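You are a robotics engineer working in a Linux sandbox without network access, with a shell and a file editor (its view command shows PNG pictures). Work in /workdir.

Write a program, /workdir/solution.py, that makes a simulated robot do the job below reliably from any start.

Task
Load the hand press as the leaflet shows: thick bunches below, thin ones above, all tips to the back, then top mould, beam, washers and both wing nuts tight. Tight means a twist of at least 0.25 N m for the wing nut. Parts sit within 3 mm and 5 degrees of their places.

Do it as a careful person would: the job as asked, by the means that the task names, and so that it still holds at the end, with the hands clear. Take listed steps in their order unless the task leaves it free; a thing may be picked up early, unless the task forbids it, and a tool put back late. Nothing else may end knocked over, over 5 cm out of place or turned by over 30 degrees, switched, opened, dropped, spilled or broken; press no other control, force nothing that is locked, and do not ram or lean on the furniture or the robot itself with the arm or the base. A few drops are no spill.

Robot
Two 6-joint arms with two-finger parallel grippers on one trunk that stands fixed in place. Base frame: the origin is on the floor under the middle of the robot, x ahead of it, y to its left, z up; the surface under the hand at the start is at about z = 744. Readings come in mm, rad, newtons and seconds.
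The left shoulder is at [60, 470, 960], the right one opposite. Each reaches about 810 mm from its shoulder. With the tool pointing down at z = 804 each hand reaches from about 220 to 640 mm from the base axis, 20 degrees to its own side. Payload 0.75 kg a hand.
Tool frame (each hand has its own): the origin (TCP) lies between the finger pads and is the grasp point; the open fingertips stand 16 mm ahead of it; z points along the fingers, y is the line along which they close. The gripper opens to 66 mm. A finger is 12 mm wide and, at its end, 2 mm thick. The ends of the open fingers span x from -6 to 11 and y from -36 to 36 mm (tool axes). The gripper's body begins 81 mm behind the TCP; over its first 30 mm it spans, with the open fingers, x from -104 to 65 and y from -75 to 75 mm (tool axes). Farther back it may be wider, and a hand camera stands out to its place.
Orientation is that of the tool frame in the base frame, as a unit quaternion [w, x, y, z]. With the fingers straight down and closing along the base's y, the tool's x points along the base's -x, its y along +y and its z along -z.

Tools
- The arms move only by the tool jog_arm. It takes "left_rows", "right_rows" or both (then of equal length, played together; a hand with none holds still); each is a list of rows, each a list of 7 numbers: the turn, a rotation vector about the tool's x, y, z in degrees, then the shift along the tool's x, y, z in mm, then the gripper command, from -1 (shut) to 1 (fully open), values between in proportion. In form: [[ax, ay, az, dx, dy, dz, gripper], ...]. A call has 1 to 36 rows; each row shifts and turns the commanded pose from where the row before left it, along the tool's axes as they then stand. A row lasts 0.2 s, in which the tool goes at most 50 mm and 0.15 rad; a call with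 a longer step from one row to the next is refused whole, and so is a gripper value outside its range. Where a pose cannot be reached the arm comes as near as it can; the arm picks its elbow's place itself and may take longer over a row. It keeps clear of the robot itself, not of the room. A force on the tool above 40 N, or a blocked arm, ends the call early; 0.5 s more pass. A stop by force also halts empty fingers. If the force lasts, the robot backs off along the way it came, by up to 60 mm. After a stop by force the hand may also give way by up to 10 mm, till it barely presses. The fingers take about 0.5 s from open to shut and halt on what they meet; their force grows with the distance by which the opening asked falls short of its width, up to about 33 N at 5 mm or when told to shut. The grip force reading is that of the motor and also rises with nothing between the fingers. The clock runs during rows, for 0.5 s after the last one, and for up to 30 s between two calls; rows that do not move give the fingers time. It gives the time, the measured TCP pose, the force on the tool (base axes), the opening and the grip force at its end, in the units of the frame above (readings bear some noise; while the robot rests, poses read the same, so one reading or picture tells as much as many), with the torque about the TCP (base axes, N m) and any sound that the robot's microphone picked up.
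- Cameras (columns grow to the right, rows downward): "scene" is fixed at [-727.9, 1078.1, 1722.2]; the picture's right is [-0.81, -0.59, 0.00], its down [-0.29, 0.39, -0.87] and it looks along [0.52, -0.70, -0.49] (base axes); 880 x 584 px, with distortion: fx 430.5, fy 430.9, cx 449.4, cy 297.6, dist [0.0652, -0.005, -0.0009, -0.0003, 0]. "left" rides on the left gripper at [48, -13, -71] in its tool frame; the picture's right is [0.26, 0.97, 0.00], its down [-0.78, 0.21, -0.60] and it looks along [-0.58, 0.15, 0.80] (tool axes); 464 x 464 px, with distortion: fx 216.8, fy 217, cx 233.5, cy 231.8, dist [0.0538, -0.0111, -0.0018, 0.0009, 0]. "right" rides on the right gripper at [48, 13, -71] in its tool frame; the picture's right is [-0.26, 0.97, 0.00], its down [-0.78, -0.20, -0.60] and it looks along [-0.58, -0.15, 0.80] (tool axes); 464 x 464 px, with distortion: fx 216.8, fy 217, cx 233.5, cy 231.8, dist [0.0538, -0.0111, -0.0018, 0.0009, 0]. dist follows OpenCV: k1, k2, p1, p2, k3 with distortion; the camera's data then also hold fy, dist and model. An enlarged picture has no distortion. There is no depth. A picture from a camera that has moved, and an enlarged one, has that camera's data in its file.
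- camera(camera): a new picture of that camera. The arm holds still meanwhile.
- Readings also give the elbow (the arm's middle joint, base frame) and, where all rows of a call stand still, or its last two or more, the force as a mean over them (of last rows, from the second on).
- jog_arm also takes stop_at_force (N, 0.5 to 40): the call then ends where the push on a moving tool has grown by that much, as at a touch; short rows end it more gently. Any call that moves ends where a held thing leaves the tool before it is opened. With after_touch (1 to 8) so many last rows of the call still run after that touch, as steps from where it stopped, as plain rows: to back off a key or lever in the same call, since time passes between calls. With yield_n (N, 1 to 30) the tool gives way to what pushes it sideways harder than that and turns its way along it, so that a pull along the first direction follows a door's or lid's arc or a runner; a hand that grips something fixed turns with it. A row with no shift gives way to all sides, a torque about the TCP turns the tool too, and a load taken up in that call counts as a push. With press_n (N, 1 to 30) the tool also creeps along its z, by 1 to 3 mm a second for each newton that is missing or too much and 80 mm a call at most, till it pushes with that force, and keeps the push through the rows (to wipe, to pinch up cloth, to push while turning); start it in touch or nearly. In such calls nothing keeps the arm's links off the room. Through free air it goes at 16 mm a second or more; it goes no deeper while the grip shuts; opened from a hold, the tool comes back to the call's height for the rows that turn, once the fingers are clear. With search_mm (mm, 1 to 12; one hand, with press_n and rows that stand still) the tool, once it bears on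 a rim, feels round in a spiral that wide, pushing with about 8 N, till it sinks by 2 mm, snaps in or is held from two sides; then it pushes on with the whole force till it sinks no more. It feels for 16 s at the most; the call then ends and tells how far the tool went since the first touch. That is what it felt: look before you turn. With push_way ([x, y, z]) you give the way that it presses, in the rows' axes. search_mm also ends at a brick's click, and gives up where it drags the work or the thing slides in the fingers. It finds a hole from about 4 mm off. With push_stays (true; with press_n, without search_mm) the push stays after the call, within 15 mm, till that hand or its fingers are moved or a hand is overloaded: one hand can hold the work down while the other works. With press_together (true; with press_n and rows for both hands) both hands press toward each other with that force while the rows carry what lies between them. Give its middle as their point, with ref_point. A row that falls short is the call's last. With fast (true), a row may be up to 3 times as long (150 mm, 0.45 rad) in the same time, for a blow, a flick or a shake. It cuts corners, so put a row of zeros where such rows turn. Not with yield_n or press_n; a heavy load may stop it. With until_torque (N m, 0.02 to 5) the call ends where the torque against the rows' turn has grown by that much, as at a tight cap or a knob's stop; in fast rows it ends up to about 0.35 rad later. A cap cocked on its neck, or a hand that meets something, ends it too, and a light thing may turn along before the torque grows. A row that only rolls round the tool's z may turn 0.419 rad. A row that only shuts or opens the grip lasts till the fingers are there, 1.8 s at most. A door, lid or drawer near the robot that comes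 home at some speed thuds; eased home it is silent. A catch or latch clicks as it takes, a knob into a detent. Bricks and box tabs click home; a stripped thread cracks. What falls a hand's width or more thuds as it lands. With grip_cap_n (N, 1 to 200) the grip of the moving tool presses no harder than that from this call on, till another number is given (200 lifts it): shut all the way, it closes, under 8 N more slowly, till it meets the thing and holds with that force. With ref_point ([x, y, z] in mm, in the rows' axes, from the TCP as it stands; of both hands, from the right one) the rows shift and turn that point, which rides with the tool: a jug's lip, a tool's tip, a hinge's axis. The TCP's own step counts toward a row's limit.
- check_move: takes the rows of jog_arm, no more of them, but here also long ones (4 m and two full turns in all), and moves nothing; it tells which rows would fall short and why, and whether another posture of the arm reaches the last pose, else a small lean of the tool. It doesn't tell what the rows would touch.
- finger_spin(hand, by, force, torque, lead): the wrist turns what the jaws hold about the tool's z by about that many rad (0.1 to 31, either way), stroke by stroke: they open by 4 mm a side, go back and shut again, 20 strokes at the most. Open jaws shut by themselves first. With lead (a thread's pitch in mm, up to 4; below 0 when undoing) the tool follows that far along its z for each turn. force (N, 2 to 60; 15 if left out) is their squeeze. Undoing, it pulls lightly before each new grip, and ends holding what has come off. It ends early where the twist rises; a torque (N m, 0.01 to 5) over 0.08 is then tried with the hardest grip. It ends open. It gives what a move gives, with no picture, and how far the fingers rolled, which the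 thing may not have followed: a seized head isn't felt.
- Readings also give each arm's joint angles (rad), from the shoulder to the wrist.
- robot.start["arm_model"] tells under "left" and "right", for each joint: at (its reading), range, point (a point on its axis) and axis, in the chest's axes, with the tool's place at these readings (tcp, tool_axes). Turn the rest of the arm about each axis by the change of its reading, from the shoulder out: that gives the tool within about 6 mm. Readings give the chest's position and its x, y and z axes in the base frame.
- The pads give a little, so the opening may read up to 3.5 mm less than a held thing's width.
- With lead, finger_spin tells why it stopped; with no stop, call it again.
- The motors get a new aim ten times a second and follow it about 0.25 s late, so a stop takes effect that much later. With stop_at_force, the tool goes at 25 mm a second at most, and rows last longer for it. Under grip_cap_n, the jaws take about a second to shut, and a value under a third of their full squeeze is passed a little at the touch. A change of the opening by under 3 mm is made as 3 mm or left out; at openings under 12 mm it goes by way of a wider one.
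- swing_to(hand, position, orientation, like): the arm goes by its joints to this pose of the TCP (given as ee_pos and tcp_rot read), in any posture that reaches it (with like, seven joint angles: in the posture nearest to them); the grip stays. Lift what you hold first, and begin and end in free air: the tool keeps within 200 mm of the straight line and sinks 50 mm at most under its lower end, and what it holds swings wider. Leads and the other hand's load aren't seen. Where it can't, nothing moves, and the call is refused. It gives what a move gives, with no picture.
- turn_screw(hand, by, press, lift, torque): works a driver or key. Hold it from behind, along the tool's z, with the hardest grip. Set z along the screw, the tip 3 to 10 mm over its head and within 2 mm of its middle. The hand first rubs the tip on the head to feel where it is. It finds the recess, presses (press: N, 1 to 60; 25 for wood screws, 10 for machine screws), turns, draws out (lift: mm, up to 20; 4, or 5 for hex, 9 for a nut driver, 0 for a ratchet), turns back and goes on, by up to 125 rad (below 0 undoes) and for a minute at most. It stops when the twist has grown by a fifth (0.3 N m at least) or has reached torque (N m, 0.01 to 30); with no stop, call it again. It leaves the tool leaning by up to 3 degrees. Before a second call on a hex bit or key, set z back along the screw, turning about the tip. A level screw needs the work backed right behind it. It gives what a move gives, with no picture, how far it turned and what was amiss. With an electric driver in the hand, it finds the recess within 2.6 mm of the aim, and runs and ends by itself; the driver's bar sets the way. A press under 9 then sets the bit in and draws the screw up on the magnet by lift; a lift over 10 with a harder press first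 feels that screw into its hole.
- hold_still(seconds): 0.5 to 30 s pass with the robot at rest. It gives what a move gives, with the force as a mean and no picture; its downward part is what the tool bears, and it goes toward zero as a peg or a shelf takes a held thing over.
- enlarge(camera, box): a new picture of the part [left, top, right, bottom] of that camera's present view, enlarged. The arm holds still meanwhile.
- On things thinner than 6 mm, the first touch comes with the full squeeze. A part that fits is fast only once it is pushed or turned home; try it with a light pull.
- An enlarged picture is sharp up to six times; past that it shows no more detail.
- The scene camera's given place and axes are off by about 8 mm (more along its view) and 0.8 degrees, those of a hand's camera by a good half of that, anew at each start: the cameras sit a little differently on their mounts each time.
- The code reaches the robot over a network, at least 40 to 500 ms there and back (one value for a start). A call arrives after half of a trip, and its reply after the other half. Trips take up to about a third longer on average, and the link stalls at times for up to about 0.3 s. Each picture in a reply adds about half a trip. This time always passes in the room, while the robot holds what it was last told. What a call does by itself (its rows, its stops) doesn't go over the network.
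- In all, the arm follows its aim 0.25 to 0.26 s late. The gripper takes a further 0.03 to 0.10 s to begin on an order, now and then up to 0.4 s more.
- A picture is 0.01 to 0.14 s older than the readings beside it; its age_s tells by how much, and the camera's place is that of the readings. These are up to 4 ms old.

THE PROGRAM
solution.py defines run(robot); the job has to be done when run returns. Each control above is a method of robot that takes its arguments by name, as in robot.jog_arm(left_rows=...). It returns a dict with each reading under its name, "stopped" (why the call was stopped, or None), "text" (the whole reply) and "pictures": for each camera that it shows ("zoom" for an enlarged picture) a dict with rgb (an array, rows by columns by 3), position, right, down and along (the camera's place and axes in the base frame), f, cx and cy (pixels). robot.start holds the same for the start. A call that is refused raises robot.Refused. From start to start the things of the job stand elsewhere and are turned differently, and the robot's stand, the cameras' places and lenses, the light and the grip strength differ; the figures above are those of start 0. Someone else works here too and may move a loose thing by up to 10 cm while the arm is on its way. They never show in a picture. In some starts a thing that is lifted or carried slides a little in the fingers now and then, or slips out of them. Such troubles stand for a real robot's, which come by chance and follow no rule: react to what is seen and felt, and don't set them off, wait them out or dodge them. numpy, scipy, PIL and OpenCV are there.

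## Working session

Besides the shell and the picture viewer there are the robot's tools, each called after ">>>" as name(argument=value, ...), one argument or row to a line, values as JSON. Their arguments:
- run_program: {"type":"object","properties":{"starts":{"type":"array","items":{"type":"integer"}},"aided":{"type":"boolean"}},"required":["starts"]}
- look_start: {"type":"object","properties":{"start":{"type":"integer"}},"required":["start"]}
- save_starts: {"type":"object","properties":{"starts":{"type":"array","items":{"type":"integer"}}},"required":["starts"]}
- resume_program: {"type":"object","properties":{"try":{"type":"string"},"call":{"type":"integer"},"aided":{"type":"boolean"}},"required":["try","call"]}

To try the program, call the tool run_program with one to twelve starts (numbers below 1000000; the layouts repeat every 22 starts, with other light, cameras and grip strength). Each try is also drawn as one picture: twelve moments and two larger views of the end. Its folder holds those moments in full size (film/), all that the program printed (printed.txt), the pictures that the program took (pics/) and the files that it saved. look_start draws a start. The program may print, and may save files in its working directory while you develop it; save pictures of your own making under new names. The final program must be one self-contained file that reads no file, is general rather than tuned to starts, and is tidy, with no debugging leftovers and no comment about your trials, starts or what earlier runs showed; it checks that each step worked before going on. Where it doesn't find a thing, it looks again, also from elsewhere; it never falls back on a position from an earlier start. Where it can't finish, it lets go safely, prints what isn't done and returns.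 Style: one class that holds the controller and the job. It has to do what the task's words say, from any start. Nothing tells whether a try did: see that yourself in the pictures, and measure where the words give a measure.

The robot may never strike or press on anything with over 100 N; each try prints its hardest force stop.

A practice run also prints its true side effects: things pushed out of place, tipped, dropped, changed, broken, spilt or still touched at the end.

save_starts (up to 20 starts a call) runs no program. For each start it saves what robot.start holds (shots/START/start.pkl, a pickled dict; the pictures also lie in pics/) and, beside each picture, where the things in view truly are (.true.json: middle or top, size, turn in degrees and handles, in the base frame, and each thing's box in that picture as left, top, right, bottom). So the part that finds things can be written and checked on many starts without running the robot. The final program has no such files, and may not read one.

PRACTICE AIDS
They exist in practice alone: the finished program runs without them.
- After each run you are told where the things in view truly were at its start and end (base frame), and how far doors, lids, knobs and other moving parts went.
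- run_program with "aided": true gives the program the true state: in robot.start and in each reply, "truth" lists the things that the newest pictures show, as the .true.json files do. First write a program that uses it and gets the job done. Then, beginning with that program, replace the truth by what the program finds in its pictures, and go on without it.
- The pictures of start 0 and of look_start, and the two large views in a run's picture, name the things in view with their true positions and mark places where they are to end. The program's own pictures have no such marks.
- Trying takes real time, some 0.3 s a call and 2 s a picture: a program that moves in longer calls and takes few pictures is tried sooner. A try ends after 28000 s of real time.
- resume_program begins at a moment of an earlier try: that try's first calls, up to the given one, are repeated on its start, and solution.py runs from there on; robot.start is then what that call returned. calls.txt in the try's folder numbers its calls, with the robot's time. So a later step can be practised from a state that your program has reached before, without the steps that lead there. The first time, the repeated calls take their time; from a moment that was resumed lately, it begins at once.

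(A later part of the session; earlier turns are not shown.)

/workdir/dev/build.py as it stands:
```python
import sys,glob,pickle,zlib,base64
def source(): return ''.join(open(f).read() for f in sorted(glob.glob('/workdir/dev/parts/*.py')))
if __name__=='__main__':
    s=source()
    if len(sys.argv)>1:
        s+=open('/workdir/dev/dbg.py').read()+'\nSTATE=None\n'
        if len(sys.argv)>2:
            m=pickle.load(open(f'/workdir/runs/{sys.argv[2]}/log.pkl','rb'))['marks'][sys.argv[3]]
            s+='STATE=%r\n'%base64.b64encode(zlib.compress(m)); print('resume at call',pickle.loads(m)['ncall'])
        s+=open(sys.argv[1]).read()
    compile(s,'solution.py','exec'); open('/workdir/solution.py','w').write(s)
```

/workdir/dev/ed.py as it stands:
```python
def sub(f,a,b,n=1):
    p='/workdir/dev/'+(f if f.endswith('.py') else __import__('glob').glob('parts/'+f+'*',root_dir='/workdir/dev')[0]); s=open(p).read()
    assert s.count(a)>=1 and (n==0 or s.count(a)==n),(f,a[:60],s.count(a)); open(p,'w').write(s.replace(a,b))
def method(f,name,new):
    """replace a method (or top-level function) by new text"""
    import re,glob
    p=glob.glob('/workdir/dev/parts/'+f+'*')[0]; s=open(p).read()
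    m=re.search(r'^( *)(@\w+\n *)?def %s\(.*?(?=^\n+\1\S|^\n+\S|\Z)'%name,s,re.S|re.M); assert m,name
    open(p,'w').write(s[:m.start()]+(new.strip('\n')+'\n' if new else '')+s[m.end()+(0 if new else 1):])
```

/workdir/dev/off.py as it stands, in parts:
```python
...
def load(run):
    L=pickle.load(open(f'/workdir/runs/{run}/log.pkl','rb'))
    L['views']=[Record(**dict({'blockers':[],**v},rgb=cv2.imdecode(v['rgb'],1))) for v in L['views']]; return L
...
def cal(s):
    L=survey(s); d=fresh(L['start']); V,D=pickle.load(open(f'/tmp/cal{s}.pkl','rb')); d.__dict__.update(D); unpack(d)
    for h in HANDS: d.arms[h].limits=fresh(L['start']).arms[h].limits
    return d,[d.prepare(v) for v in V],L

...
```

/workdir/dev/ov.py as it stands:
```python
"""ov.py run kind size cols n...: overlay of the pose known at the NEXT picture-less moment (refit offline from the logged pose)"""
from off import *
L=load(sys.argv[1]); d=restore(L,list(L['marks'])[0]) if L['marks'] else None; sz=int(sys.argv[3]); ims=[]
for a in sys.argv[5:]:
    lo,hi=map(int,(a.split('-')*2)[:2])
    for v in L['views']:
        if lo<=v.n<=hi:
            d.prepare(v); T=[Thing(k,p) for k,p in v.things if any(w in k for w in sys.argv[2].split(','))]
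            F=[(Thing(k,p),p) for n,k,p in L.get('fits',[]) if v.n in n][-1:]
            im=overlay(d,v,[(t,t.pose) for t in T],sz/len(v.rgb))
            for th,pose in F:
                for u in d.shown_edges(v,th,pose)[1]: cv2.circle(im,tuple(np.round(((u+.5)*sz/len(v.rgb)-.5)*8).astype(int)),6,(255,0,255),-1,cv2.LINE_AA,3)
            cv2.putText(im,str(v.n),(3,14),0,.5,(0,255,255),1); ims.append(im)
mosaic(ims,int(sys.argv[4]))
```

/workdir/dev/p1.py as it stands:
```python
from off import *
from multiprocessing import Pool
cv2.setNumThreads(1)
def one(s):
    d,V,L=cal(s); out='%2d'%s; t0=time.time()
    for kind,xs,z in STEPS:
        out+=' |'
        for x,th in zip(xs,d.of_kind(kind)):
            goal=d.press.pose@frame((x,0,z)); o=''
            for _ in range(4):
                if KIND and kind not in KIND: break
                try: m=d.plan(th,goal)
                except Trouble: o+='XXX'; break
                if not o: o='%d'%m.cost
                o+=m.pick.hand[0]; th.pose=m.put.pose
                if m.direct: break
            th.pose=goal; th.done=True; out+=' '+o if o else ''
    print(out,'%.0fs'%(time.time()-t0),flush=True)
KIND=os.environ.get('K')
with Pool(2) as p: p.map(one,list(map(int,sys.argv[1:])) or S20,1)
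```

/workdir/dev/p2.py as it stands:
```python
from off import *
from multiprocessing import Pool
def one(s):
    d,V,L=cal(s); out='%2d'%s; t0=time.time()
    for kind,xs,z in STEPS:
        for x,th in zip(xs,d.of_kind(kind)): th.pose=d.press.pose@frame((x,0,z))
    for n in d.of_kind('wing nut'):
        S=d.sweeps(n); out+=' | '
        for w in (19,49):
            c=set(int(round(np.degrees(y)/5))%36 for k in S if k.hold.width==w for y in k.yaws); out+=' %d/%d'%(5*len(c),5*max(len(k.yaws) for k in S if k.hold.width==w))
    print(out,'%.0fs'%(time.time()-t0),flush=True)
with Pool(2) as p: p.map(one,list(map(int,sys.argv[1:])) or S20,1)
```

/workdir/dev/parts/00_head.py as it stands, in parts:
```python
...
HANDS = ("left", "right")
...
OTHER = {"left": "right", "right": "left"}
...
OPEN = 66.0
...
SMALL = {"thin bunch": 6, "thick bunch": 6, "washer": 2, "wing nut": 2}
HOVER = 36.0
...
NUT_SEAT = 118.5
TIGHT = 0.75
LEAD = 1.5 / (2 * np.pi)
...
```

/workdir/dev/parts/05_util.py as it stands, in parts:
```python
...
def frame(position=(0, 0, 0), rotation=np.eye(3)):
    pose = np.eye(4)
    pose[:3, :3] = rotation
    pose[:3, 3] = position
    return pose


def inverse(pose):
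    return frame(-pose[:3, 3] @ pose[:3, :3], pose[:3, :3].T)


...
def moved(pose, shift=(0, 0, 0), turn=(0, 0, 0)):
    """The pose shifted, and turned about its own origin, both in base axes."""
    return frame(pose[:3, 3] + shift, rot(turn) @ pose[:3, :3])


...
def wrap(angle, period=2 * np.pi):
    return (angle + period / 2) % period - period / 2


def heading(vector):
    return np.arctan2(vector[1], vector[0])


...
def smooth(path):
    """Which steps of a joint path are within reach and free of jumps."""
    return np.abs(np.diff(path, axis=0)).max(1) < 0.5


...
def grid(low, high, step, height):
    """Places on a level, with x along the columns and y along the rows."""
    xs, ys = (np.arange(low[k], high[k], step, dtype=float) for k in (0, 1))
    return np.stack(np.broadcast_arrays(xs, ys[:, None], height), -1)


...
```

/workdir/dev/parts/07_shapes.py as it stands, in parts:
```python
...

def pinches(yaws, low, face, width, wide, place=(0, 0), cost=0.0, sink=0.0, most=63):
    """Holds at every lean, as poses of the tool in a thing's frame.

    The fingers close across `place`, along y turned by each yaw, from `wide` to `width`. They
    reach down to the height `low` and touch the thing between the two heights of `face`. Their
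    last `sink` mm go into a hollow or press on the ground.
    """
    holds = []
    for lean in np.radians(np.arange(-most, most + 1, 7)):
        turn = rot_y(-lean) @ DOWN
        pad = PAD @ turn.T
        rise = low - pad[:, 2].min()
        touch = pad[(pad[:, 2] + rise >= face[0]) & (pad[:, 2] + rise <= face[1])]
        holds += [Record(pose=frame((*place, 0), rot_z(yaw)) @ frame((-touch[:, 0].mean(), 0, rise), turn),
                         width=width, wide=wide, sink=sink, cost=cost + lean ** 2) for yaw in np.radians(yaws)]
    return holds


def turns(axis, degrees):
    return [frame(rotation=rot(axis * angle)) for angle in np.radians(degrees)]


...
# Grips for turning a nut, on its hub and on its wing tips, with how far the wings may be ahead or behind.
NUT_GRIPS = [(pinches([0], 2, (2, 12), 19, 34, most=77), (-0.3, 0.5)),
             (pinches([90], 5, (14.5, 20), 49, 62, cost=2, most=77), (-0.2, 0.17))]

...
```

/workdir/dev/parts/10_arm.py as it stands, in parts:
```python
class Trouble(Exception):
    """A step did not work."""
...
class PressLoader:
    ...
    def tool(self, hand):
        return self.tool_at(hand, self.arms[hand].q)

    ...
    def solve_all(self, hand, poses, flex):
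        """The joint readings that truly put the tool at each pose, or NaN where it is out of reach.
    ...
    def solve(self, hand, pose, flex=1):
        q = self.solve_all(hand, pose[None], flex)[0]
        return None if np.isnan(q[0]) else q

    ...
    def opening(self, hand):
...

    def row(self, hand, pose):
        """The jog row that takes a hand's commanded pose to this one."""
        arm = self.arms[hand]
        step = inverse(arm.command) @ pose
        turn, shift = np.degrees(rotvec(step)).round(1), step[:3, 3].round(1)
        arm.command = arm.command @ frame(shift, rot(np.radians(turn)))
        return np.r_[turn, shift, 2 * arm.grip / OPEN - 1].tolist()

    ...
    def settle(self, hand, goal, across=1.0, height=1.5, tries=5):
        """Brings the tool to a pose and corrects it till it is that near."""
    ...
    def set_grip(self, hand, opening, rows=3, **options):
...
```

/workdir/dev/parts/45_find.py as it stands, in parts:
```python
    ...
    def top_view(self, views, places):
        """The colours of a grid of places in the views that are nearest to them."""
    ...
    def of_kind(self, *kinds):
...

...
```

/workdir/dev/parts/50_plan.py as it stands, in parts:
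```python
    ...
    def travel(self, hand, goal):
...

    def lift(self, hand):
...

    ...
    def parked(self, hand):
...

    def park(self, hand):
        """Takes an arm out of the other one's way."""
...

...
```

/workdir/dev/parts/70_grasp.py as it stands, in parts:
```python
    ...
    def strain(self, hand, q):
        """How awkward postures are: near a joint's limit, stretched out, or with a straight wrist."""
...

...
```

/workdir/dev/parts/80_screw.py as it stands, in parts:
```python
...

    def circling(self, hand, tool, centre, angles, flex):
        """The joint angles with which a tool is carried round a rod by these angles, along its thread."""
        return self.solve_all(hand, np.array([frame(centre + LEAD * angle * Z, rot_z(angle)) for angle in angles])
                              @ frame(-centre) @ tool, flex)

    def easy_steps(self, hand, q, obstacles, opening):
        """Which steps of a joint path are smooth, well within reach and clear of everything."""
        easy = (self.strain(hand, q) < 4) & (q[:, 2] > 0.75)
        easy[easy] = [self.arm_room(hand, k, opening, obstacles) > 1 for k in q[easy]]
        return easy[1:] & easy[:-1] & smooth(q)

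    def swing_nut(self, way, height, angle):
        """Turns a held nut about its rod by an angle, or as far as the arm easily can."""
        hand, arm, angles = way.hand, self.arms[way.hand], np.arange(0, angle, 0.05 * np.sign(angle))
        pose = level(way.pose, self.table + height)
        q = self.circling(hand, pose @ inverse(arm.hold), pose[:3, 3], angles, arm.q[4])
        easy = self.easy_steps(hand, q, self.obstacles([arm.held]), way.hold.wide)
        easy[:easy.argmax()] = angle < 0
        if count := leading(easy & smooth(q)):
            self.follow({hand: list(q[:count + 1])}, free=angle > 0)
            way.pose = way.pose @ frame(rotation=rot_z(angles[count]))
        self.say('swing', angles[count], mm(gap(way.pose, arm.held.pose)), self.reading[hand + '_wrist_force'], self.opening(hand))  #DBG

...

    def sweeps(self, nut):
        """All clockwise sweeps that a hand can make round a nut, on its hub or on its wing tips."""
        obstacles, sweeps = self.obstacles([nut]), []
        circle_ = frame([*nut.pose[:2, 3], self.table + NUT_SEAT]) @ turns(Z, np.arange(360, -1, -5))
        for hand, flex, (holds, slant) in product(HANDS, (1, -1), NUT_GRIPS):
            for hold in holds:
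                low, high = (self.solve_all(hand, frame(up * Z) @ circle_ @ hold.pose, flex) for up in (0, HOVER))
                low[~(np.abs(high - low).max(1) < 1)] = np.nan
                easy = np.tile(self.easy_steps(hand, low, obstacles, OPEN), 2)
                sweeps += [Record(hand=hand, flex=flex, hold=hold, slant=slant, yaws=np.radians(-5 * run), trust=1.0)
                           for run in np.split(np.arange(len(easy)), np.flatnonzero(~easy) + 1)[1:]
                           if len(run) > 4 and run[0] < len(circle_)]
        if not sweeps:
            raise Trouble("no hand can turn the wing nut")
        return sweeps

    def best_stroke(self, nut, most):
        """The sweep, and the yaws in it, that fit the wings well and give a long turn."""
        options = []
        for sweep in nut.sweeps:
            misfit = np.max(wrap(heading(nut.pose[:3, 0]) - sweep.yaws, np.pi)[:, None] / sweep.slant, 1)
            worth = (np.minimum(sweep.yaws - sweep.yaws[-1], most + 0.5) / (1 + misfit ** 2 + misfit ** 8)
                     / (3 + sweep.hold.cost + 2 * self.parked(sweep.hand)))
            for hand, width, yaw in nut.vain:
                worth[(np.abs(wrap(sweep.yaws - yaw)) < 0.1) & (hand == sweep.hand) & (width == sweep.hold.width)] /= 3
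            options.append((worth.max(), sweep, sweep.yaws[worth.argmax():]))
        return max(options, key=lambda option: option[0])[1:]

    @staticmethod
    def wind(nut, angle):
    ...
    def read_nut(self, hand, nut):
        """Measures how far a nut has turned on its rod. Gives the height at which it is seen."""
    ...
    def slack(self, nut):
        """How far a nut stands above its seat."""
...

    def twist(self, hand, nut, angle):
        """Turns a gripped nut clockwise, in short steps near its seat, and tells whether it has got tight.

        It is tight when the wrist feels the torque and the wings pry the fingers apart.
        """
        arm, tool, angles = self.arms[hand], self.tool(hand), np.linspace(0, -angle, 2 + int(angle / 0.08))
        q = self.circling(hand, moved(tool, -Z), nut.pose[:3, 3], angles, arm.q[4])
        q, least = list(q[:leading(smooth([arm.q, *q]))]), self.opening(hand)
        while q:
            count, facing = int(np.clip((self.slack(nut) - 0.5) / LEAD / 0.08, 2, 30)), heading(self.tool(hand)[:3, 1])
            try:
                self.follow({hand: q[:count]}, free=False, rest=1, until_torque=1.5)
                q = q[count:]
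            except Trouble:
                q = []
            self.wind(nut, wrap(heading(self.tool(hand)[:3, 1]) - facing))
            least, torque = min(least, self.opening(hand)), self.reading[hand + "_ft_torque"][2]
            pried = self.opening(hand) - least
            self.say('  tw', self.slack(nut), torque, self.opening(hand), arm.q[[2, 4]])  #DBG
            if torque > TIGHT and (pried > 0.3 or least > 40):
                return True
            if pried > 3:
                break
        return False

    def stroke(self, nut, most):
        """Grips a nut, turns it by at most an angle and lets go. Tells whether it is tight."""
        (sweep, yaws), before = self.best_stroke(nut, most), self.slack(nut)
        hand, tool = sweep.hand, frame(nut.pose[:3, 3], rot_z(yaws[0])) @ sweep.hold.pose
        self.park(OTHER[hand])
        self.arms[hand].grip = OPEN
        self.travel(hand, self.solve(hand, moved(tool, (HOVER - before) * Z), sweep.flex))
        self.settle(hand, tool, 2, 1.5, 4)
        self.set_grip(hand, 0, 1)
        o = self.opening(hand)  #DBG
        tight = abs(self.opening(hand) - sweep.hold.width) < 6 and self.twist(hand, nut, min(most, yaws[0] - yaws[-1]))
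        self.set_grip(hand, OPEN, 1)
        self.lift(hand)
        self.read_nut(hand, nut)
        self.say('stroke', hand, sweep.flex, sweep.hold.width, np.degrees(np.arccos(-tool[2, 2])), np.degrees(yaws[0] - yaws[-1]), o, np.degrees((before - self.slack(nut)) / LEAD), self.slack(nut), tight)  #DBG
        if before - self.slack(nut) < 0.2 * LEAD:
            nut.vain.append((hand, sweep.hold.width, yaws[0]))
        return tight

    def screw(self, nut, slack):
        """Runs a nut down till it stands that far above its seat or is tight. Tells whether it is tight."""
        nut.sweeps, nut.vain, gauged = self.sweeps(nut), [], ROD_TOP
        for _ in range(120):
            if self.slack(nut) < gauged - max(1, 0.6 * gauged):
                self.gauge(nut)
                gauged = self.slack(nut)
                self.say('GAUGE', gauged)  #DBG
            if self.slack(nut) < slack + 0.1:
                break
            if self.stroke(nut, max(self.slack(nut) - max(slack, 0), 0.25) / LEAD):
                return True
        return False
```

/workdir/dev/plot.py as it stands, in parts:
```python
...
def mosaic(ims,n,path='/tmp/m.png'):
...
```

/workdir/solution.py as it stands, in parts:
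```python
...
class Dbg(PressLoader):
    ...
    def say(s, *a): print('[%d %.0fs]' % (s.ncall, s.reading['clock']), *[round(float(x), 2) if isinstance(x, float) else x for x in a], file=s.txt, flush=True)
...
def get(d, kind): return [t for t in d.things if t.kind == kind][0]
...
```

```bash
cd /workdir/dev; W=130 ./lg 031_start0 | grep -v ' nut 0\.[89]\| tw [1-9]' | head -170
```

```text
[189] plan left 71.16 False
[191] hover 0.74 62 [0.56 -0.46 -1.05] [14.99 -0.44]
[193] at grasp [-0.58 0.65 -0.83 0 0 0]
[194] shut 18.8 32.9
[197] hold 0.73 58 [-0.3 1 0.6 -38.9 20.5 -11.8] [0.3 0.5 1.2 16.3 7.7 3.4]
[200] at put 0 [0.5 0 1.3 -3.3 -1 -1.9] [13 -2.36]
[207] plan right 56.08 True
[209] hover 0.85 70 [-0.16 -0.31 0.02] [-62.99 0.4]
[211] at grasp [-0.23 -0.16 0.94 0 0 -0.01]
[212] shut 48.2 33.5
[216] hold 0.9 61 [0.1 0 -0.8 6.8 6 -3.3] [1.2 0.3 0.4 5.6 9.9 17.4]
[221] swing 0.0 [-0.5 0.7 12.9 -1.9 1.6 3.9] [-1.6, -2.5, 0.4] 48.2
[224] hold 0.83 92 [-0.4 -0.5 -0.9 -6 12.3 -5.3] [0.4 0.3 0.3 5.4 7.3 8.6]
[228] over [-0.1 0.4 4.2 -0.3 0.1 1.2]
[229] lower 127.0 [-0.2 -0.3 127.8 -7.8 5.1 -1.2] [-14.5, -18.5, 4.4]
[231] hold 0.83 96 [0.3 -0.3 0.4 -7.7 4.8 -8] [0.4 0.3 0.3 5.3 7.2 8.4]
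[231] tip [0.1 -0.7 -3.6 -11.9 9.5 9.3]
[233] swing 0.0 [0.1 -0.6 -0.1 -12.3 8.5 9.3] [-15.1, -17.1, 4.6] 48.2
[233] at put 0 [0.1 -0.6 -0.1 -12.3 8.5 9.3] [-63.79 0.01]
[235] MARK nut131
[239] GAUGE 9.27
[247] stroke right 1 19 56.0 50.0 16.5 58.51 9.02 False
[254] stroke right 1 19 56.0 30.0 16.8 34.81 8.88 False
[263] stroke left -1 19 56.0 20.0 17.2 18.79 8.8 False
[272] stroke left 1 19 49.0 30.0 17.8 22.2 8.71 False
[280] stroke left 1 19 49.0 25.0 17.8 30.51 8.58 False
[291] stroke right 1 49 70.0 15.0 45.2 14.44 8.52 False
[298] stroke right 1 19 56.0 50.0 16.5 59.24 8.27 False
[306] nut 1.0 79 [0 0 -0.1 -1.2 -0.5 -13.3] 126.53
[306] stroke right 1 19 56.0 30.0 17.2 31.13 8.14 False
[315] stroke left -1 19 56.0 20.0 17.5 19.75 8.06 False
[324] stroke left 1 19 49.0 30.0 17.8 23.54 7.96 False
[331] stroke left 1 19 49.0 25.0 18.8 33.72 7.82 False
[340] stroke right 1 49 70.0 15.0 45.2 14.44 7.76 False
[351] stroke right 1 19 56.0 50.0 16.2 58.28 7.52 False
[358] stroke right 1 19 56.0 25.0 17.2 24.31 7.42 False
[365] stroke right 1 19 70.0 15.0 14.2 14.43 7.36 False
[376] stroke left 1 19 49.0 30.0 16.8 30.52 7.23 False
[385] stroke left 1 19 49.0 30.0 17.2 32.69 7.09 False
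[396] stroke right 1 49 70.0 20.0 45.2 19.54 7.01 False
[403] stroke right 1 19 56.0 50.0 16.2 58.34 6.77 False
[410] stroke right 1 19 56.0 25.0 17.2 24.3 6.67 False
[417] stroke right 1 19 70.0 15.0 13.5 13.87 6.61 False
[426] stroke left 1 19 49.0 30.0 16.5 30.77 6.48 False
[434] stroke left 1 19 49.0 30.0 18.2 37.69 6.33 False
[444] stroke right 1 49 70.0 15.0 44.9 15.78 6.26 False
[452] stroke right 1 19 56.0 50.0 16.8 56.79 6.02 False
[459] stroke right 1 19 56.0 30.0 17.2 36.05 5.87 False
[469] stroke left -1 19 56.0 20.0 17.2 19.88 5.79 False
[480] stroke left 1 19 49.0 30.0 17.8 20.92 5.7 False
[490] stroke left 1 19 49.0 25.0 16.8 29.76 5.58 False
[499] stroke right 1 49 70.0 15.0 45.2 15.21 5.52 False
[509] stroke right 1 19 56.0 50.0 17.5 56.81 5.28 False
[516] stroke right 1 19 56.0 30.0 17.2 30.46 5.15 False
[527] stroke left -1 19 56.0 20.0 17.5 19.56 5.07 False
[538] stroke left 1 19 49.0 30.0 17.2 22.92 4.98 False
[545] stroke left 1 19 49.0 25.0 18.8 25.12 4.87 False
[553] stroke left -1 19 56.0 15.0 16.8 15.86 4.8 False
[563] stroke right 1 49 70.0 10.0 45.2 11.12 4.76 False
[571] stroke right 1 19 56.0 50.0 16.8 57.13 4.52 False
[580] stroke right 1 19 56.0 25.0 17.2 24.93 4.42 False
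[588] stroke right 1 19 70.0 15.0 14.2 14.05 4.36 False
[596] stroke left 1 19 49.0 30.0 17.2 29.94 4.23 False
[603] stroke left 1 19 49.0 30.0 17.8 32.17 4.1 False
[613] stroke right 1 49 70.0 20.0 45.2 19.81 4.02 False
[622] stroke right 1 19 56.0 50.0 17.2 58.62 3.77 False
[630] nut 1.0 79 [0 0 -0.1 -0.7 -1.7 -9.8] 122.01
[630] stroke right 1 19 56.0 30.0 17.2 30.7 3.64 False
[633] GAUGE 3.55
[640] stroke left -1 19 56.0 20.0 17.2 18.13 3.47 False
[648] stroke left 1 19 49.0 30.0 17.5 23.78 3.38 False
[655] stroke left 1 19 49.0 25.0 17.5 29.14 3.25 False
[664] stroke right 1 49 70.0 20.0 44.6 20.62 3.17 False
[672] stroke right 1 19 56.0 50.0 17.2 55.6 2.94 False
[680] stroke right 1 19 56.0 30.0 17.2 29.88 2.81 False
[690] stroke left -1 19 56.0 20.0 17.2 19.5 2.73 False
[699] stroke left 1 19 49.0 30.0 17.5 21.89 2.64 False
[706] stroke left 1 19 49.0 25.0 18.5 25.87 2.53 False
[714] stroke left -1 19 56.0 15.0 16.5 16.24 2.46 False
[723] stroke right 1 49 70.0 10.0 45.2 10.85 2.42 False
[733] stroke right 1 19 56.0 50.0 17.8 54.94 2.19 False
[740] stroke right 1 19 56.0 30.0 17.2 29.87 2.06 False
[749] stroke left -1 19 56.0 20.0 17.2 20.39 1.98 False
[756] stroke left 1 19 49.0 30.0 18.2 21.85 1.89 False
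[763] nut 0.78 72 [0 0.3 0 0.7 1.5 9.8] 120.24
[763] stroke left 1 19 49.0 25.0 17.8 24.84 1.79 False
[772] stroke left -1 19 56.0 15.0 17.5 16.0 1.72 False
[782] stroke left -1 19 56.0 5.0 16.8 5.97 1.69 False
[791] stroke right 1 19 56.0 50.0 16.5 63.6 1.43 False
[799] stroke right 1 19 56.0 25.0 17.2 23.5 1.33 False
[803] GAUGE 1.21
[810] stroke left -1 19 56.0 20.0 17.2 22.49 1.12 False
[816] tw 0.99 0.2 16.8 [0.8 0.55]
[819] stroke left 1 19 49.0 30.0 17.2 26.99 1.01 False
[824] tw 0.9 0.07 17.2 [0.79 0.56]
[827] stroke left 1 19 49.0 25.0 17.5 29.86 0.88 False
[833] tw 0.8 0.44 44.9 [0.76 0.67]
[836] stroke right 1 49 70.0 20.0 44.9 20.26 0.8 False
[842] tw 0.59 0.3 17.2 [0.77 0.66]
[845] stroke right 1 19 56.0 50.0 17.5 53.64 0.57 False
[850] plan left 16.65 True
[852] hover 0.78 65 [0.42 0.59 -0.57] [3.7 -9.36]
[855] at grasp [-0.68 -0.11 -0.07 0 0 -0]
[856] shut 18.5 33.4
[859] hold 0.85 60 [-1 0.6 -0.3 -19.3 -44.7 -6.9] [0.3 0.7 1.3 51.4 7.3 4.8]
[861] swing 0.95 [1.3 0.3 13.3 -8.8 -2 -3.1] [16.4, -4.4, -3.7] 18.5
[865] hold 0.88 93 [0.6 -0.8 -0.3 20.8 34.8 -7.2] [0.3 0.3 0.4 6.6 8 2.7]
[870] over [-0.2 -0.5 3.1 0.7 -1.4 -6.4]
[871] lower 127.0 [-0.9 0.1 127.9 0.2 0.4 -6.7] [-2.3, 1.8, 4.9]
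[873] hold 0.79 91 [0.3 -0.1 0.2 -3.5 -9.3 -13.1] [0.3 0.3 0.5 6.7 8.3 2.8]
[873] tip [-0.5 0 -3.1 -2.7 13.2 3.3]
[876] swing -1.3 [0.6 0.6 0.8 -0.1 -1.3 9.6] [-20.4, 3.2, 1.2] 18.2
[876] at put 0 [0.6 0.6 0.8 -0.1 -1.3 9.6] [29.07 -0.94]
[878] MARK nut-131
[881] GAUGE 8.77
[891] stroke left 1 19 21.0 170.0 16.5 159.52 8.11 False
[900] stroke left 1 49 14.0 110.0 49.2 110.17 7.65 False
[908] stroke left 1 19 14.0 95.0 18.8 94.42 7.26 False
[921] stroke left 1 19 21.0 170.0 18.2 157.46 6.6 False
[930] stroke left 1 49 14.0 110.0 49.2 109.2 6.14 False
[938] stroke left 1 19 14.0 90.0 18.8 89.16 5.77 False
[951] stroke left 1 19 21.0 170.0 18.5 158.63 5.11 False
[960] stroke left 1 49 14.0 115.0 49.2 114.51 4.64 False
[968] stroke left 1 19 14.0 90.0 19.1 89.17 4.26 False
[982] stroke left 1 19 21.0 170.0 18.8 157.68 3.61 False
[990] stroke left 1 49 14.0 110.0 49.2 109.52 3.15 False
[993] GAUGE 2.99
[1000] stroke left 1 19 14.0 95.0 18.5 94.64 2.6 False
[1014] stroke left 1 19 21.0 170.0 18.2 155.11 1.95 False
[1022] stroke left 1 49 14.0 115.0 49.2 114.46 1.47 False
[1032] stroke left 1 19 14.0 90.0 18.5 89.53 1.1 False
[1035] GAUGE 1.12
[1042] tw 0.6 0.13 16.8 [1.21 0.98]
[1045] stroke left 1 19 21.0 170.0 18.2 111.83 0.66 False
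[1045] MARK down
[1047] GAUGE 0.64
[1052] tw 0.53 0.09 49.2 [1.03 1.18]
[1053] tw 0.49 0.1 49.2 [1.07 1.14]
[1054] tw 0.45 0.06 49.2 [1.1 1.1]
[1055] tw 0.41 0.08 49.2 [1.12 1.07]
[1056] tw 0.38 0.04 49.2 [1.13 1.06]
[1057] tw 0.34 0.03 49.2 [1.14 1.05]
[1058] tw 0.3 0.08 49.2 [1.14 1.05]
[1059] tw 0.27 0.1 49.2 [1.11 1.08]
[1060] tw 0.23 0.11 49.2 [1.1 1.1]
[1061] tw 0.19 0.11 49.2 [1.06 1.14]
[1062] tw 0.15 0.1 49.2 [1.02 1.19]
[1063] tw 0.11 0.15 49.2 [0.97 1.25]
[1064] tw 0.08 0.12 49.2 [0.92 1.3]
[1065] tw 0.04 0.16 49.2 [0.85 1.37]
[1066] tw 0.0 0.11 49.2 [0.78 1.44]
[1069] stroke left 1 49 14.0 155.0 49.2 152.58 0.0 False
[1075] tw -0.01 0.03 19.1 [0.95 1.25]
[1076] tw -0.05 0.08 19.1 [0.94 1.25]
[1077] tw -0.08 0.1 19.1 [0.94 1.25]
[1078] tw -0.12 0.13 19.1 [0.94 1.26]
[1079] tw -0.15 0.23 19.1 [0.93 1.27]
[1080] tw -0.19 0.14 18.8 [0.92 1.29]
[1081] tw -0.23 0.08 17.8 [0.9 1.31]
[1082] tw -0.24 0.18 17.5 [0.89 1.32]
[1085] stroke left 1 19 7.0 90.0 19.1 36.12 -0.15 False
[1091] tw -0.16 0.21 18.2 [1.16 1.07]
[1092] tw -0.2 0.1 17.8 [1.12 1.11]
[1093] tw -0.23 0.08 17.2 [1.08 1.15]
[1094] tw -0.27 0.24 16.8 [1.02 1.22]
[1095] tw -0.3 0.47 17.2 [0.96 1.28]
[1096] tw -0.33 0.78 17.2 [0.9 1.34]
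[1099] stroke left 1 19 14.0 60.0 18.5 14.61 -0.21 True
[1099] TIGHT True
[1104] nut 0.78 67 [-0.1 0.1 -0.3 2.6 1.2 -16.7] 118.8
```

```bash
cd /workdir/dev && ./lr 031_start0 1100 1300 | grep -v ' nut 0\.[89]' | cut -c1-70 | paste - - ; cat > wt.py <<'E'
import pickle,sys,collections
for run in sys.argv[1:]:
    L=pickle.load(open(f'/workdir/runs/{run}/log.pkl','rb')); W=collections.Counter(); N=collections.Counter()
    for e in L['log']: W[e['name']]+=e['wall']; N[e['name']]+=1
    print(run,{k:(N[k],round(W[k])) for k in W},L.get('wall'),L.get('cpu'))
E
python3 wt.py 031_start0 028_start9 022_start0; tail -3 ../runs/031_start0/calls.txt | cut -c1-200; du -sh ../runs/031_start0 ../runs; df -h /workdir | tail -1
```

```text
[1104] nut 0.78 67 [-0.1 0.1 -0.3 2.6 1.2 -16.7] 118.8	[1104] GAUGE 0.3
[1109] tw 0.28 0.08 16.2 [0.97 0.28]	[1110] tw 0.25 0.16 15.8 [0.95 0.34]
[1111] tw 0.21 0.31 15.5 [0.88 0.47]	[1112] tw 0.18 0.28 15.5 [0.76 0.64]
[1115] stroke right 1 19 56.0 30.0 16.2 23.6 0.2 False	[1119] tw 0.19 0.46 13.5 [1 0.43]
[1120] tw 0.16 0.38 13.2 [0.89 0.58]	[1121] tw 0.14 0.39 13.2 [0.82 0.66]
[1124] nut 1.0 70 [0 -0.2 -0.2 -2.1 0.3 24] 118.49	[1124] stroke right 1 19 70.0 15.0 13.5 13.4 0.15 False
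[1126] ODD {'left hand out of reach, approached as far as the arm can'	[1133] tw 0.13 0.29 17.2 [0.89 -0.54]
[1134] tw 0.1 0.27 16.8 [0.98 -0.38]	[1135] tw 0.06 0.23 16.8 [1.02 -0.26]
[1138] stroke left -1 19 56.0 20.0 17.2 12.03 0.1 False	[1145] tw 0.08 0.13 17.2 [0.82 0.5]
[1146] tw 0.04 0.08 17.2 [0.85 0.44]	[1147] tw 0.01 0.18 17.2 [0.85 0.46]
[1148] tw -0.03 0.27 17.2 [0.8 0.54]	[1151] stroke left 1 19 49.0 30.0 17.5 21.94 0.0 False
[1156] tw -0.01 0.19 17.8 [0.85 0.45]	[1157] tw -0.05 0.03 17.2 [0.86 0.43]
[1158] tw -0.08 0.21 16.5 [0.83 0.49]	[1159] tw -0.1 0.3 16.2 [0.8 0.54]
[1162] stroke left 1 19 49.0 25.0 17.8 2.47 -0.01 False	[1168] tw -0.02 -0.01 16.5 [0.98 -0.33]
[1169] tw -0.06 0.34 15.8 [0.92 -0.47]	[1170] tw -0.09 0.37 15.8 [0.82 -0.63]
[1173] stroke left -1 19 56.0 20.0 17.2 6.2 -0.03 False	[1180] tw -0.05 0.36 45.2 [1.12 -0.3]
[1181] tw -0.09 0.28 45.2 [1.12 -0.28]	[1182] tw -0.12 0.45 45.2 [1.08 -0.36]
[1183] tw -0.16 0.52 45.2 [1 -0.49]	[1184] tw -0.18 0.45 45.2 [0.94 -0.56]
[1187] stroke right -1 49 77.0 35.0 45.2 37.03 -0.19 False	[1192] tw -0.2 0.82 16.8 [0.84 0.56]
[1193] tw -0.24 0.84 17.2 [0.92 0.41]	[1196] stroke right 1 19 56.0 50.0 16.8 23.22 -0.28 True
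[1196] TIGHT True	
031_start0 {'jog_arm': (889, 1602), 'enlarge': (124, 85), 'camera': (3, 2)} None None
028_start9 {'jog_arm': (234, 469), 'enlarge': (55, 25), 'camera': (1, 1)} None None
022_start0 {'jog_arm': (129, 232), 'camera': (31, 23), 'enlarge': (14, 10)} None None
1197 3310.3 s jog_arm
1198 3317.7 s jog_arm
1199 3318.2 s enlarge
63M	../runs/031_start0
1.4G	../runs
/dev/vda        252G  3.4G   78G   5% /
```

```bash
cd /workdir/dev
cat > /tmp/e.py <<'E'
from ed import *
method('80','sweeps','''
    def sweeps(self, nut):
        """All clockwise sweeps that a hand can make round a nut, leaning at each step as suits the arm."""
        obstacles, sweeps, ring = self.obstacles([nut]), [], np.array(turns(Z, np.arange(360, -1, -4)))
        seat = np.r_[nut.pose[:2, 3], self.table + NUT_SEAT]
        for hand, flex, (holds, slant) in product(HANDS, (1, -1), NUT_GRIPS):
            poses = np.array([ring @ hold.pose for hold in holds])
            low, high = ([self.solve_all(hand, frame(seat + up * Z) @ row, flex) for row in poses] for up in (0, HOVER))
            best = (np.argmin([self.strain(hand, a) + self.strain(hand, b) + 3 * hold.cost
                               for a, b, hold in zip(low, high, holds)], 0), np.arange(len(ring)))
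            easy = np.tile(self.easy_steps(hand, np.array(low)[best], obstacles, OPEN) & smooth(np.array(high)[best]), 2)
            sweeps += [Record(hand=hand, flex=flex, width=holds[0].width, slant=slant, yaws=np.radians(-4 * run),
                              poses=poses[best][run % (len(ring) - 1)])
                       for run in np.split(np.arange(len(easy)), np.flatnonzero(~easy) + 1)[1:]
                       if len(run) > 5 and run[0] < len(ring)]
        if not sweeps:
            raise Trouble("no hand can turn the wing nut")
        return sweeps
''')
method('80','best_stroke','''
    def best_stroke(self, nut, most):
        """The sweep, and the step in it, that fit the wings well and give a long turn."""
        options = []
        for sweep in nut.sweeps:
            misfit = np.max(wrap(heading(nut.pose[:3, 0]) - sweep.yaws, np.pi)[:, None] / sweep.slant, 1)
            worth = (np.minimum(sweep.yaws - sweep.yaws[-1], most + 0.5) / (1 + misfit ** 2 + misfit ** 8)
                     / (1 + 0.5 * (sweep.width > 40) + 1.5 * self.parked(sweep.hand)))
            for tried, yaw in nut.vain:
                worth[(np.abs(sweep.yaws - yaw) < 0.15) & (tried is sweep)] /= 3
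            options.append((worth.max(), sweep, worth.argmax()))
        return max(options, key=lambda option: option[0])[1:]
''')
sub('80','def twist(self, hand, nut, angle):','def twist(self, hand, nut, tools):')
sub('80','''        arm, tool, angles = self.arms[hand], self.tool(hand), np.linspace(0, -angle, 2 + int(angle / 0.08))
        q = self.circling(hand, moved(tool, -Z), nut.pose[:3, 3], angles, arm.q[4])
''','''        arm = self.arms[hand]
        q = self.solve_all(hand, tools, arm.q[4])
''')
sub('80','/ LEAD / 0.08, 2, 30)','/ LEAD / 0.07, 2, 34)')
sub('80','if torque > TIGHT and (pried > 0.3 or least > 40):','if torque > TIGHT - 0.05 * min(len(nut.vain), 6) and (pried > 0.3 or least > 40):')
sub('00','TIGHT = 0.75','TIGHT = 0.95')
method('80','stroke','''
    def stroke(self, nut, most):
        """Grips a nut, turns it by at most an angle and lets go. Tells whether it is tight."""
        (sweep, first), before = self.best_stroke(nut, most), self.slack(nut)
        hand, angles = sweep.hand, sweep.yaws[first] - sweep.yaws
        tools = np.array([frame(nut.pose[:3, 3] - LEAD * angle * Z) @ pose
                          for angle, pose in zip(angles, sweep.poses) if 0 <= angle <= most])
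        self.park(OTHER[hand])
        self.arms[hand].grip = OPEN
        self.travel(hand, self.solve(hand, moved(tools[0], (HOVER - before) * Z), sweep.flex))
        self.settle(hand, tools[0], 2, 1.5, 4)
        self.set_grip(hand, 0, 1)
        o = self.opening(hand)  #DBG
        tight = abs(self.opening(hand) - sweep.width) < 6 and self.twist(hand, nut, frame(-Z) @ tools)
        self.set_grip(hand, OPEN, 1)
        self.lift(hand)
        self.read_nut(hand, nut)
        self.say('stroke', hand, sweep.flex, sweep.width, np.degrees(np.arccos(-tools[[0, len(tools) // 2, -1], 2, 2])).round(), 4 * len(tools) - 4, o, round(np.degrees((before - self.slack(nut)) / LEAD)), self.slack(nut), tight)  #DBG
        if before - self.slack(nut) < 0.2 * LEAD:
            nut.vain.append((sweep, sweep.yaws[first]))
        return tight
''')
method('80','circling','')
sub('80','''        q = self.circling(hand, pose @ inverse(arm.hold), pose[:3, 3], angles, arm.q[4])
''','''        q = self.solve_all(hand, pose @ turns(Z, np.degrees(angles)) @ inverse(arm.hold), arm.q[4])
''')
sub('80','(q[:, 2] > 0.75)','(q[:, 2] > 0.68)')
sub('07','np.arange(-most, most + 1, 7)','np.arange(-most, most + 1, step)'); sub('07','most=63)','most=63, step=7)'); sub('07','19, 34, most=77)','19, 34, most=70, step=2)'); sub('07','cost=2, most=77)','most=70, step=2)')
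sub('80','max(self.slack(nut) - max(slack, 0), 0.25) / LEAD','(self.slack(nut) - slack) / LEAD')
sub('p2.py','k.hold.width','k.width',0)
sub('p2.py',"    print(out","""        k=max([k for k in S if k.width<40],key=lambda k:len(k.yaws)); out+=' '+k.hand[0]+str(np.degrees(np.arccos(-k.poses[::max(1,len(k.poses)//9),2,2])).round().astype(int))
    print(out""")
E
PYTHONPATH=. python3 /tmp/e.py; python3 p2.py
```

```text
 1 |  155/190 150/190 l[38 28 22 20 18 18 20 22 28 36] |  130/160 130/160 r[52 40 34 30 28 28 28 30 32 38 46] 1s
 0 |  180/435 180/440 l[38 12 18 18 14 12 14 20 18 12] |  125/85 125/80 r[62 62 60 58 56 54 52 52 50 52 52 54 56 58 60 62 64] 1s
 2 |  175/215 175/220 l[20 22 18 16 14 14 14 14 16 20 22] |  160/115 145/110 r[58 52 46 44 42 40 40 42 44 46 52 58] 1s
 3 |  130/165 130/160 l[56 42 36 32 30 28 28 30 32 36 44] |  165/205 165/205 r[34 26 20 18 16 16 16 18 20 26 32] 1s
 5 |  155/195 160/195 l[36 28 22 20 18 18 18 20 26 32] |  170/130 175/125 r[58 52 46 44 40 40 38 38 40 42 44 48 54] 1s
 4 |  180/435 180/435 l[32  2  2  4  4  4  4  2  2  8] |  180/155 180/150 r[54 42 36 32 30 30 30 32 36 44 54] 1s
 6 |  180/435 180/435 l[32  0  0  0  0  0  0  0  0  4] |  180/145 180/150 r[54 44 38 34 32 32 34 36 40 50] 1s
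 7 |  180/440 180/435 l[34  0  0  0  0  0  0  0  0  2] |  180/125 180/120 l[58 52 46 44 40 40 38 40 40 44 46 52 58] 1s
 8 |  90/110 85/105 l[58 52 48 46 44 42 42 44 48 52 56] |  130/165 135/165 r[50 40 32 30 28 26 26 28 30 34 42] 1s
 9 |  180/435 180/435 l[32  0  0  0  0  0  0  0  0  4] |  180/215 180/215 r[18 22 18 16 14 14 14 14 16 20 22] 1s
10 |  180/435 180/440 l[38  8  8 10  8  8 10  8 10  8] |  180/135 180/130 r[60 50 44 40 38 38 40 44 52] 1s
11 |  180/435 180/440 l[36  2  2  4  4  4  4  4  4  4] |  175/155 180/160 r[54 42 36 32 30 30 30 32 36 42 52] 1s
12 |  115/145 115/145 l[56 46 38 34 34 32 34 36 42 50] |  95/120 95/120 r[56 50 46 44 42 40 40 42 42 46 50 56] 1s
13 |  180/435 180/435 l[34  0  0  0  0  0  0  0  0  4] |  180/135 180/135 l[56 46 40 38 36 36 40 44 52] 1s
14 |  180/435 180/435 l[34  2  2  4  4  4  4  2  2  4] |  180/165 180/160 l[54 42 34 30 28 28 28 28 32 36 44] 1s
15 |  180/440 180/435 l[36  0  0  0  0  0  0  0  0  4] |  180/140 180/135 l[56 46 40 38 36 36 38 42 48 58] 1s
16 |  180/435 180/435 l[36 12 16 18 12 12 14 18 16 12] |  170/210 170/210 r[26 22 18 16 14 14 14 16 18 22 26] 1s
17 |  160/200 160/200 l[34 26 22 18 16 16 16 18 22 28] |  145/105 135/100 r[58 54 48 46 44 44 44 46 48 52 58] 1s
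18 |  130/165 130/160 l[54 42 36 32 30 28 28 30 32 36 44] |  115/140 110/135 r[58 48 40 38 36 36 38 40 48 58] 1s
19 |  170/215 170/210 l[24 24 20 16 14 14 14 16 18 22 24] |  140/175 135/170 r[46 36 30 26 24 24 24 24 26 30 34 44] 1s
```

```bash
cd /workdir/dev && python3 p1.py | sort -n; cat c7.py; python3 c7.py
```

```text
 0 | 43rl 39rl XXX 40rl 45rl 55r | 15l | XXX 34rl 34rl 35rl 35rl XXX | 30ll | 17l | 16l 19l | 16l 72lr 7s
 1 | 38rl 41rl 39rl 41rl 25r 22r | 16l | 34rl 36rl 43r 30r 24r 21r | 32ll | 20l | 16l 30l | 45l 33lr 2s
 2 | 39rl 38rl 38rl 40rl 41rl 59rl | 15l | XXX 34rl 34rl 34rl 36r 30r | 68l | 17l | 16l 22l | 16l 39lr 4s
 3 | 38rl 39rl 31r 23r 30r 21r | 17l | 39rl 38r 28r 23r 22r XXX | 33ll | 36lr | 17l 33lr | 45l 31lr 3s
 4 | 39rl 37rl 43r 30r 40rl 47rr | 16l | XXX 34rl 34r 28r 23r 20r | 16l | 16l | 16l 18l | XXX 24l 3s
 5 | 41rl 38rl 39rl 53rl 42rl 34r | 15l | 34rl 34rl 34rl 34rl 29l 29r | 77ll | 24l | 16l 18l | 18l 34lr 3s
 6 | 39rl 37rl 37rl 37rl 39rl 57rl | 14l | 58rl 34rl 43r 31r 24r 21r | 14l | 15l | 16l 17l | 18l 17l 4s
 7 | 39rl 37rl 38rl 41rl 43rl 43rl | 14l | 43rl 34rl 34rl 34rl 31r 26r | 59l | 15l | 16l 17l | 45l 17l 3s
 8 | 45rl 52r 34r 50r 23r 21r | 90r | 39rl 38r 28r 24r 21r 19r | 70lrr | 42lr | 17l 33lr | 46l 36lr 2s
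 9 | 38rl 33r 25r 21r 20r 38r | 14l | 38r 29r 24r 21r 20r 18r | 14l | 15l | 16l 17l | 16l 17l 1s
10 | 41rl 40rl 40rl 41rl 43rl 35r | 14l | 33rl 34rl 34l 38l 32r 26r | 58l | 16l | 16l 17l | 15l 47l 2s
11 | 40rl 38rl 37rl 40rl 49rl 46rr | 15l | 34rl 33rl 30r 25r 21r 20r | 16l | 16l | 16l 19l | 15l 62lr 2s
12 | 42rl 43rl 46rl 48rl 48r 33r | 18l | 35rl 36rl 37rl 39rl 37r 29r | 19l | XXX | 17l 34lr | 45l 35lr 3s
13 | 39rl 37rl 39rl 38rl 39r 29r | 14l | 33rl 34rl 34rl 30l 33r 30r | 32l | 15l | 16l 17l | 45l 17l 2s
14 | XXX XXX XXX 18l XXX 28l | 14l | 35rl 34rl 42l 25l 22l 22l | 15l | 15l | 16l 17l | 15l 16l 3s
15 | 40rl 38rl 39rl 41rl 43rl 54rl | 14l | 37rl 26l 28l 34rl 34rl 30r | 14l | 15l | 16l 17l | 18l 17l 2s
16 | 34r 27r 22r 21r 22r XXX | 16r | 43r 25r 21r 20r 19r 19r | 30lr | 17l | 16l 33lr | 19l XXX 2s
17 | 40rl 47rl 40rl 43rl 43rl XXX | 15l | 34rl 34rl 34rl 35rl 36rl 34r | 17l | 21l | 16l 20l | 16l 52lr 3s
18 | 41rl XXX 44rl 40r 28r 25r | 22l | XXX 36rl 41rl 31r 26r 25r | 45ll | 37l | 17l 34lr | 19l 35lr 3s
19 | 38rl 38rl 32r 25r 22r 21r | 17l | 34rl 36r 28r 25r 21r 19r | 16l | 19l | 16l 33lr | XXX 33lr 1s
from off import *
ims=[]
for s in map(int,sys.argv[1:]):
    d,V,L=cal(s); C=d.top_view(V,grid((150,-700),(900,800),1.7,d.table+10))
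    im=np.ascontiguousarray(C.astype(np.uint8).transpose(1,0,2)[::-1,::-1,::-1]); cv2.putText(im,str(s),(3,20),0,.7,(0,255,255),2); ims.append(im)
mosaic(ims,2)Traceback (most recent call last):
  File "/workdir/dev/c7.py", line 6, in <module>
    mosaic(ims,2)
    ~~~~~~^^^^^^^
  File "/workdir/dev/plot.py", line 18, in mosaic
    H=max(i.shape[0] for i in ims);W=max(i.shape[1] for i in ims)
ValueError: max() iterable argument is empty
```

View /tmp/m.png

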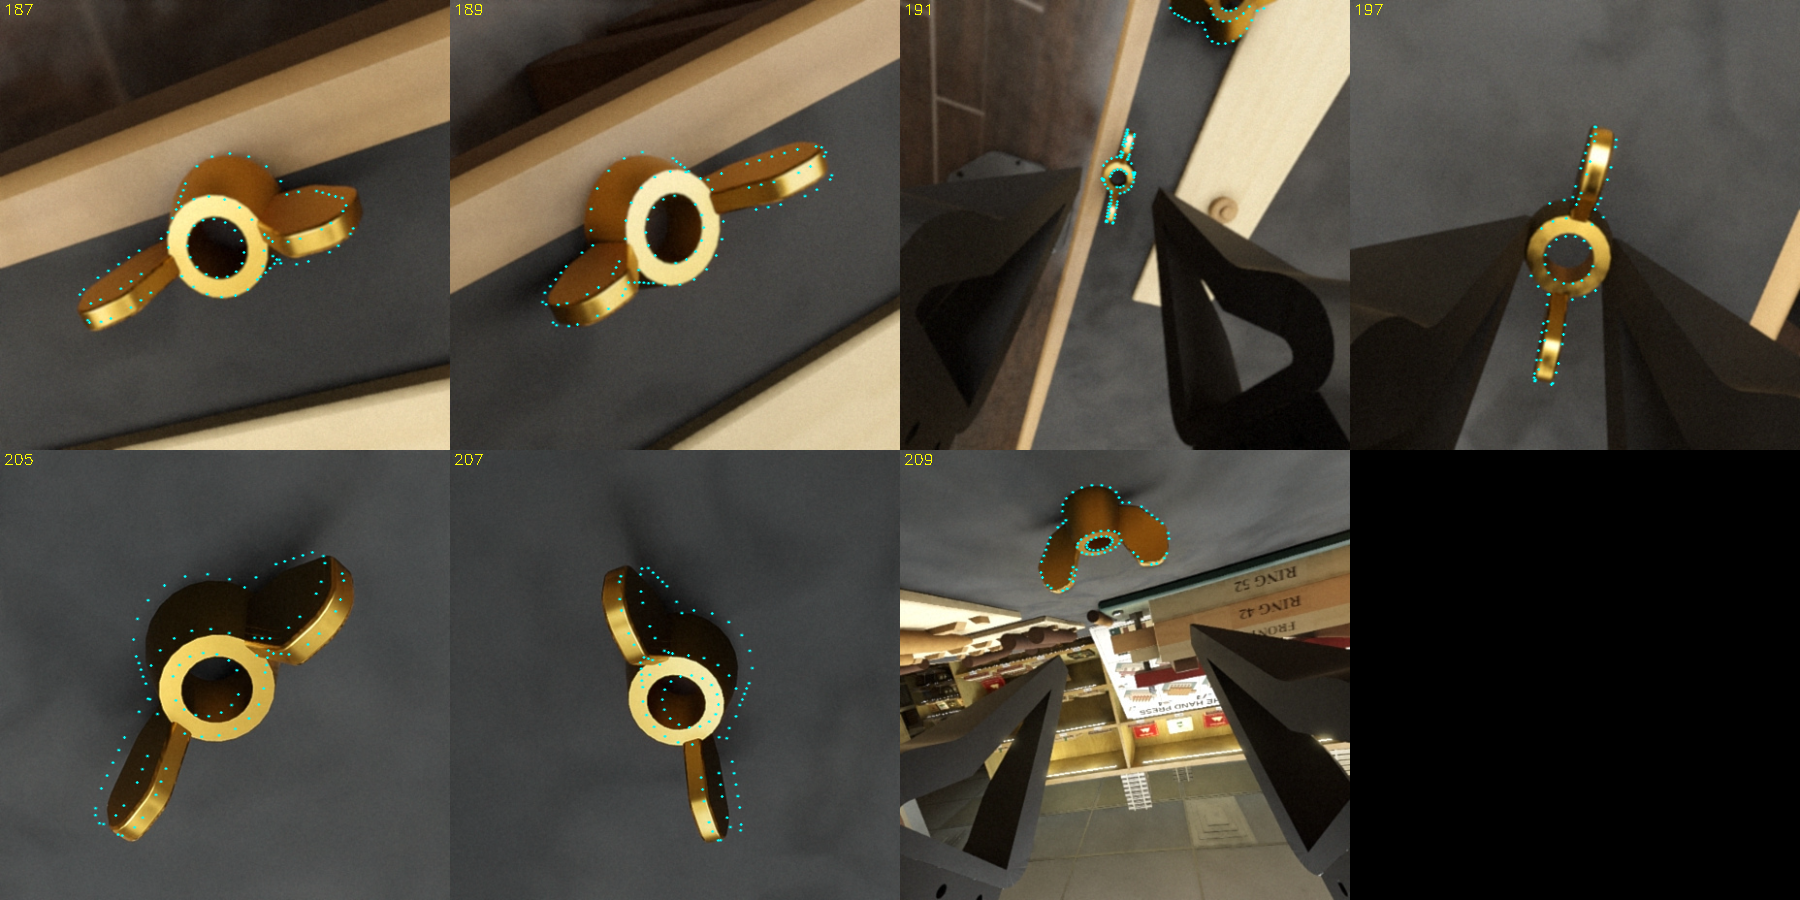

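```bash
cd /workdir/dev && cat > c7.py <<'E'
from off import *
ims=[]; R=2.3
for s in map(int,sys.argv[1:]):
    d,V,L=cal(s); C=d.top_view(V,grid((180,-650),(850,750),R,d.table+10))
    im=np.ascontiguousarray(C.astype(np.uint8).transpose(1,0,2)[::-1,::-1,::-1]); cv2.putText(im,str(s),(3,20),0,.7,(0,255,255),2)
    px=lambda p:(int((750-p[1])/R),int((850-p[0])/R))
    for k in SMALL:
        for i,t in enumerate(d.of_kind(k)): cv2.putText(im,str(i),np.add(px(t.middle),(-4,4)),0,.4,(255,255,0) if 'thick' in k else (255,0,255),1)
    ims.append(im)
mosaic(ims,3)
E
python3 c7.py 0 2 3 4 12 14 16 17 18
```

```text
(no output)
```

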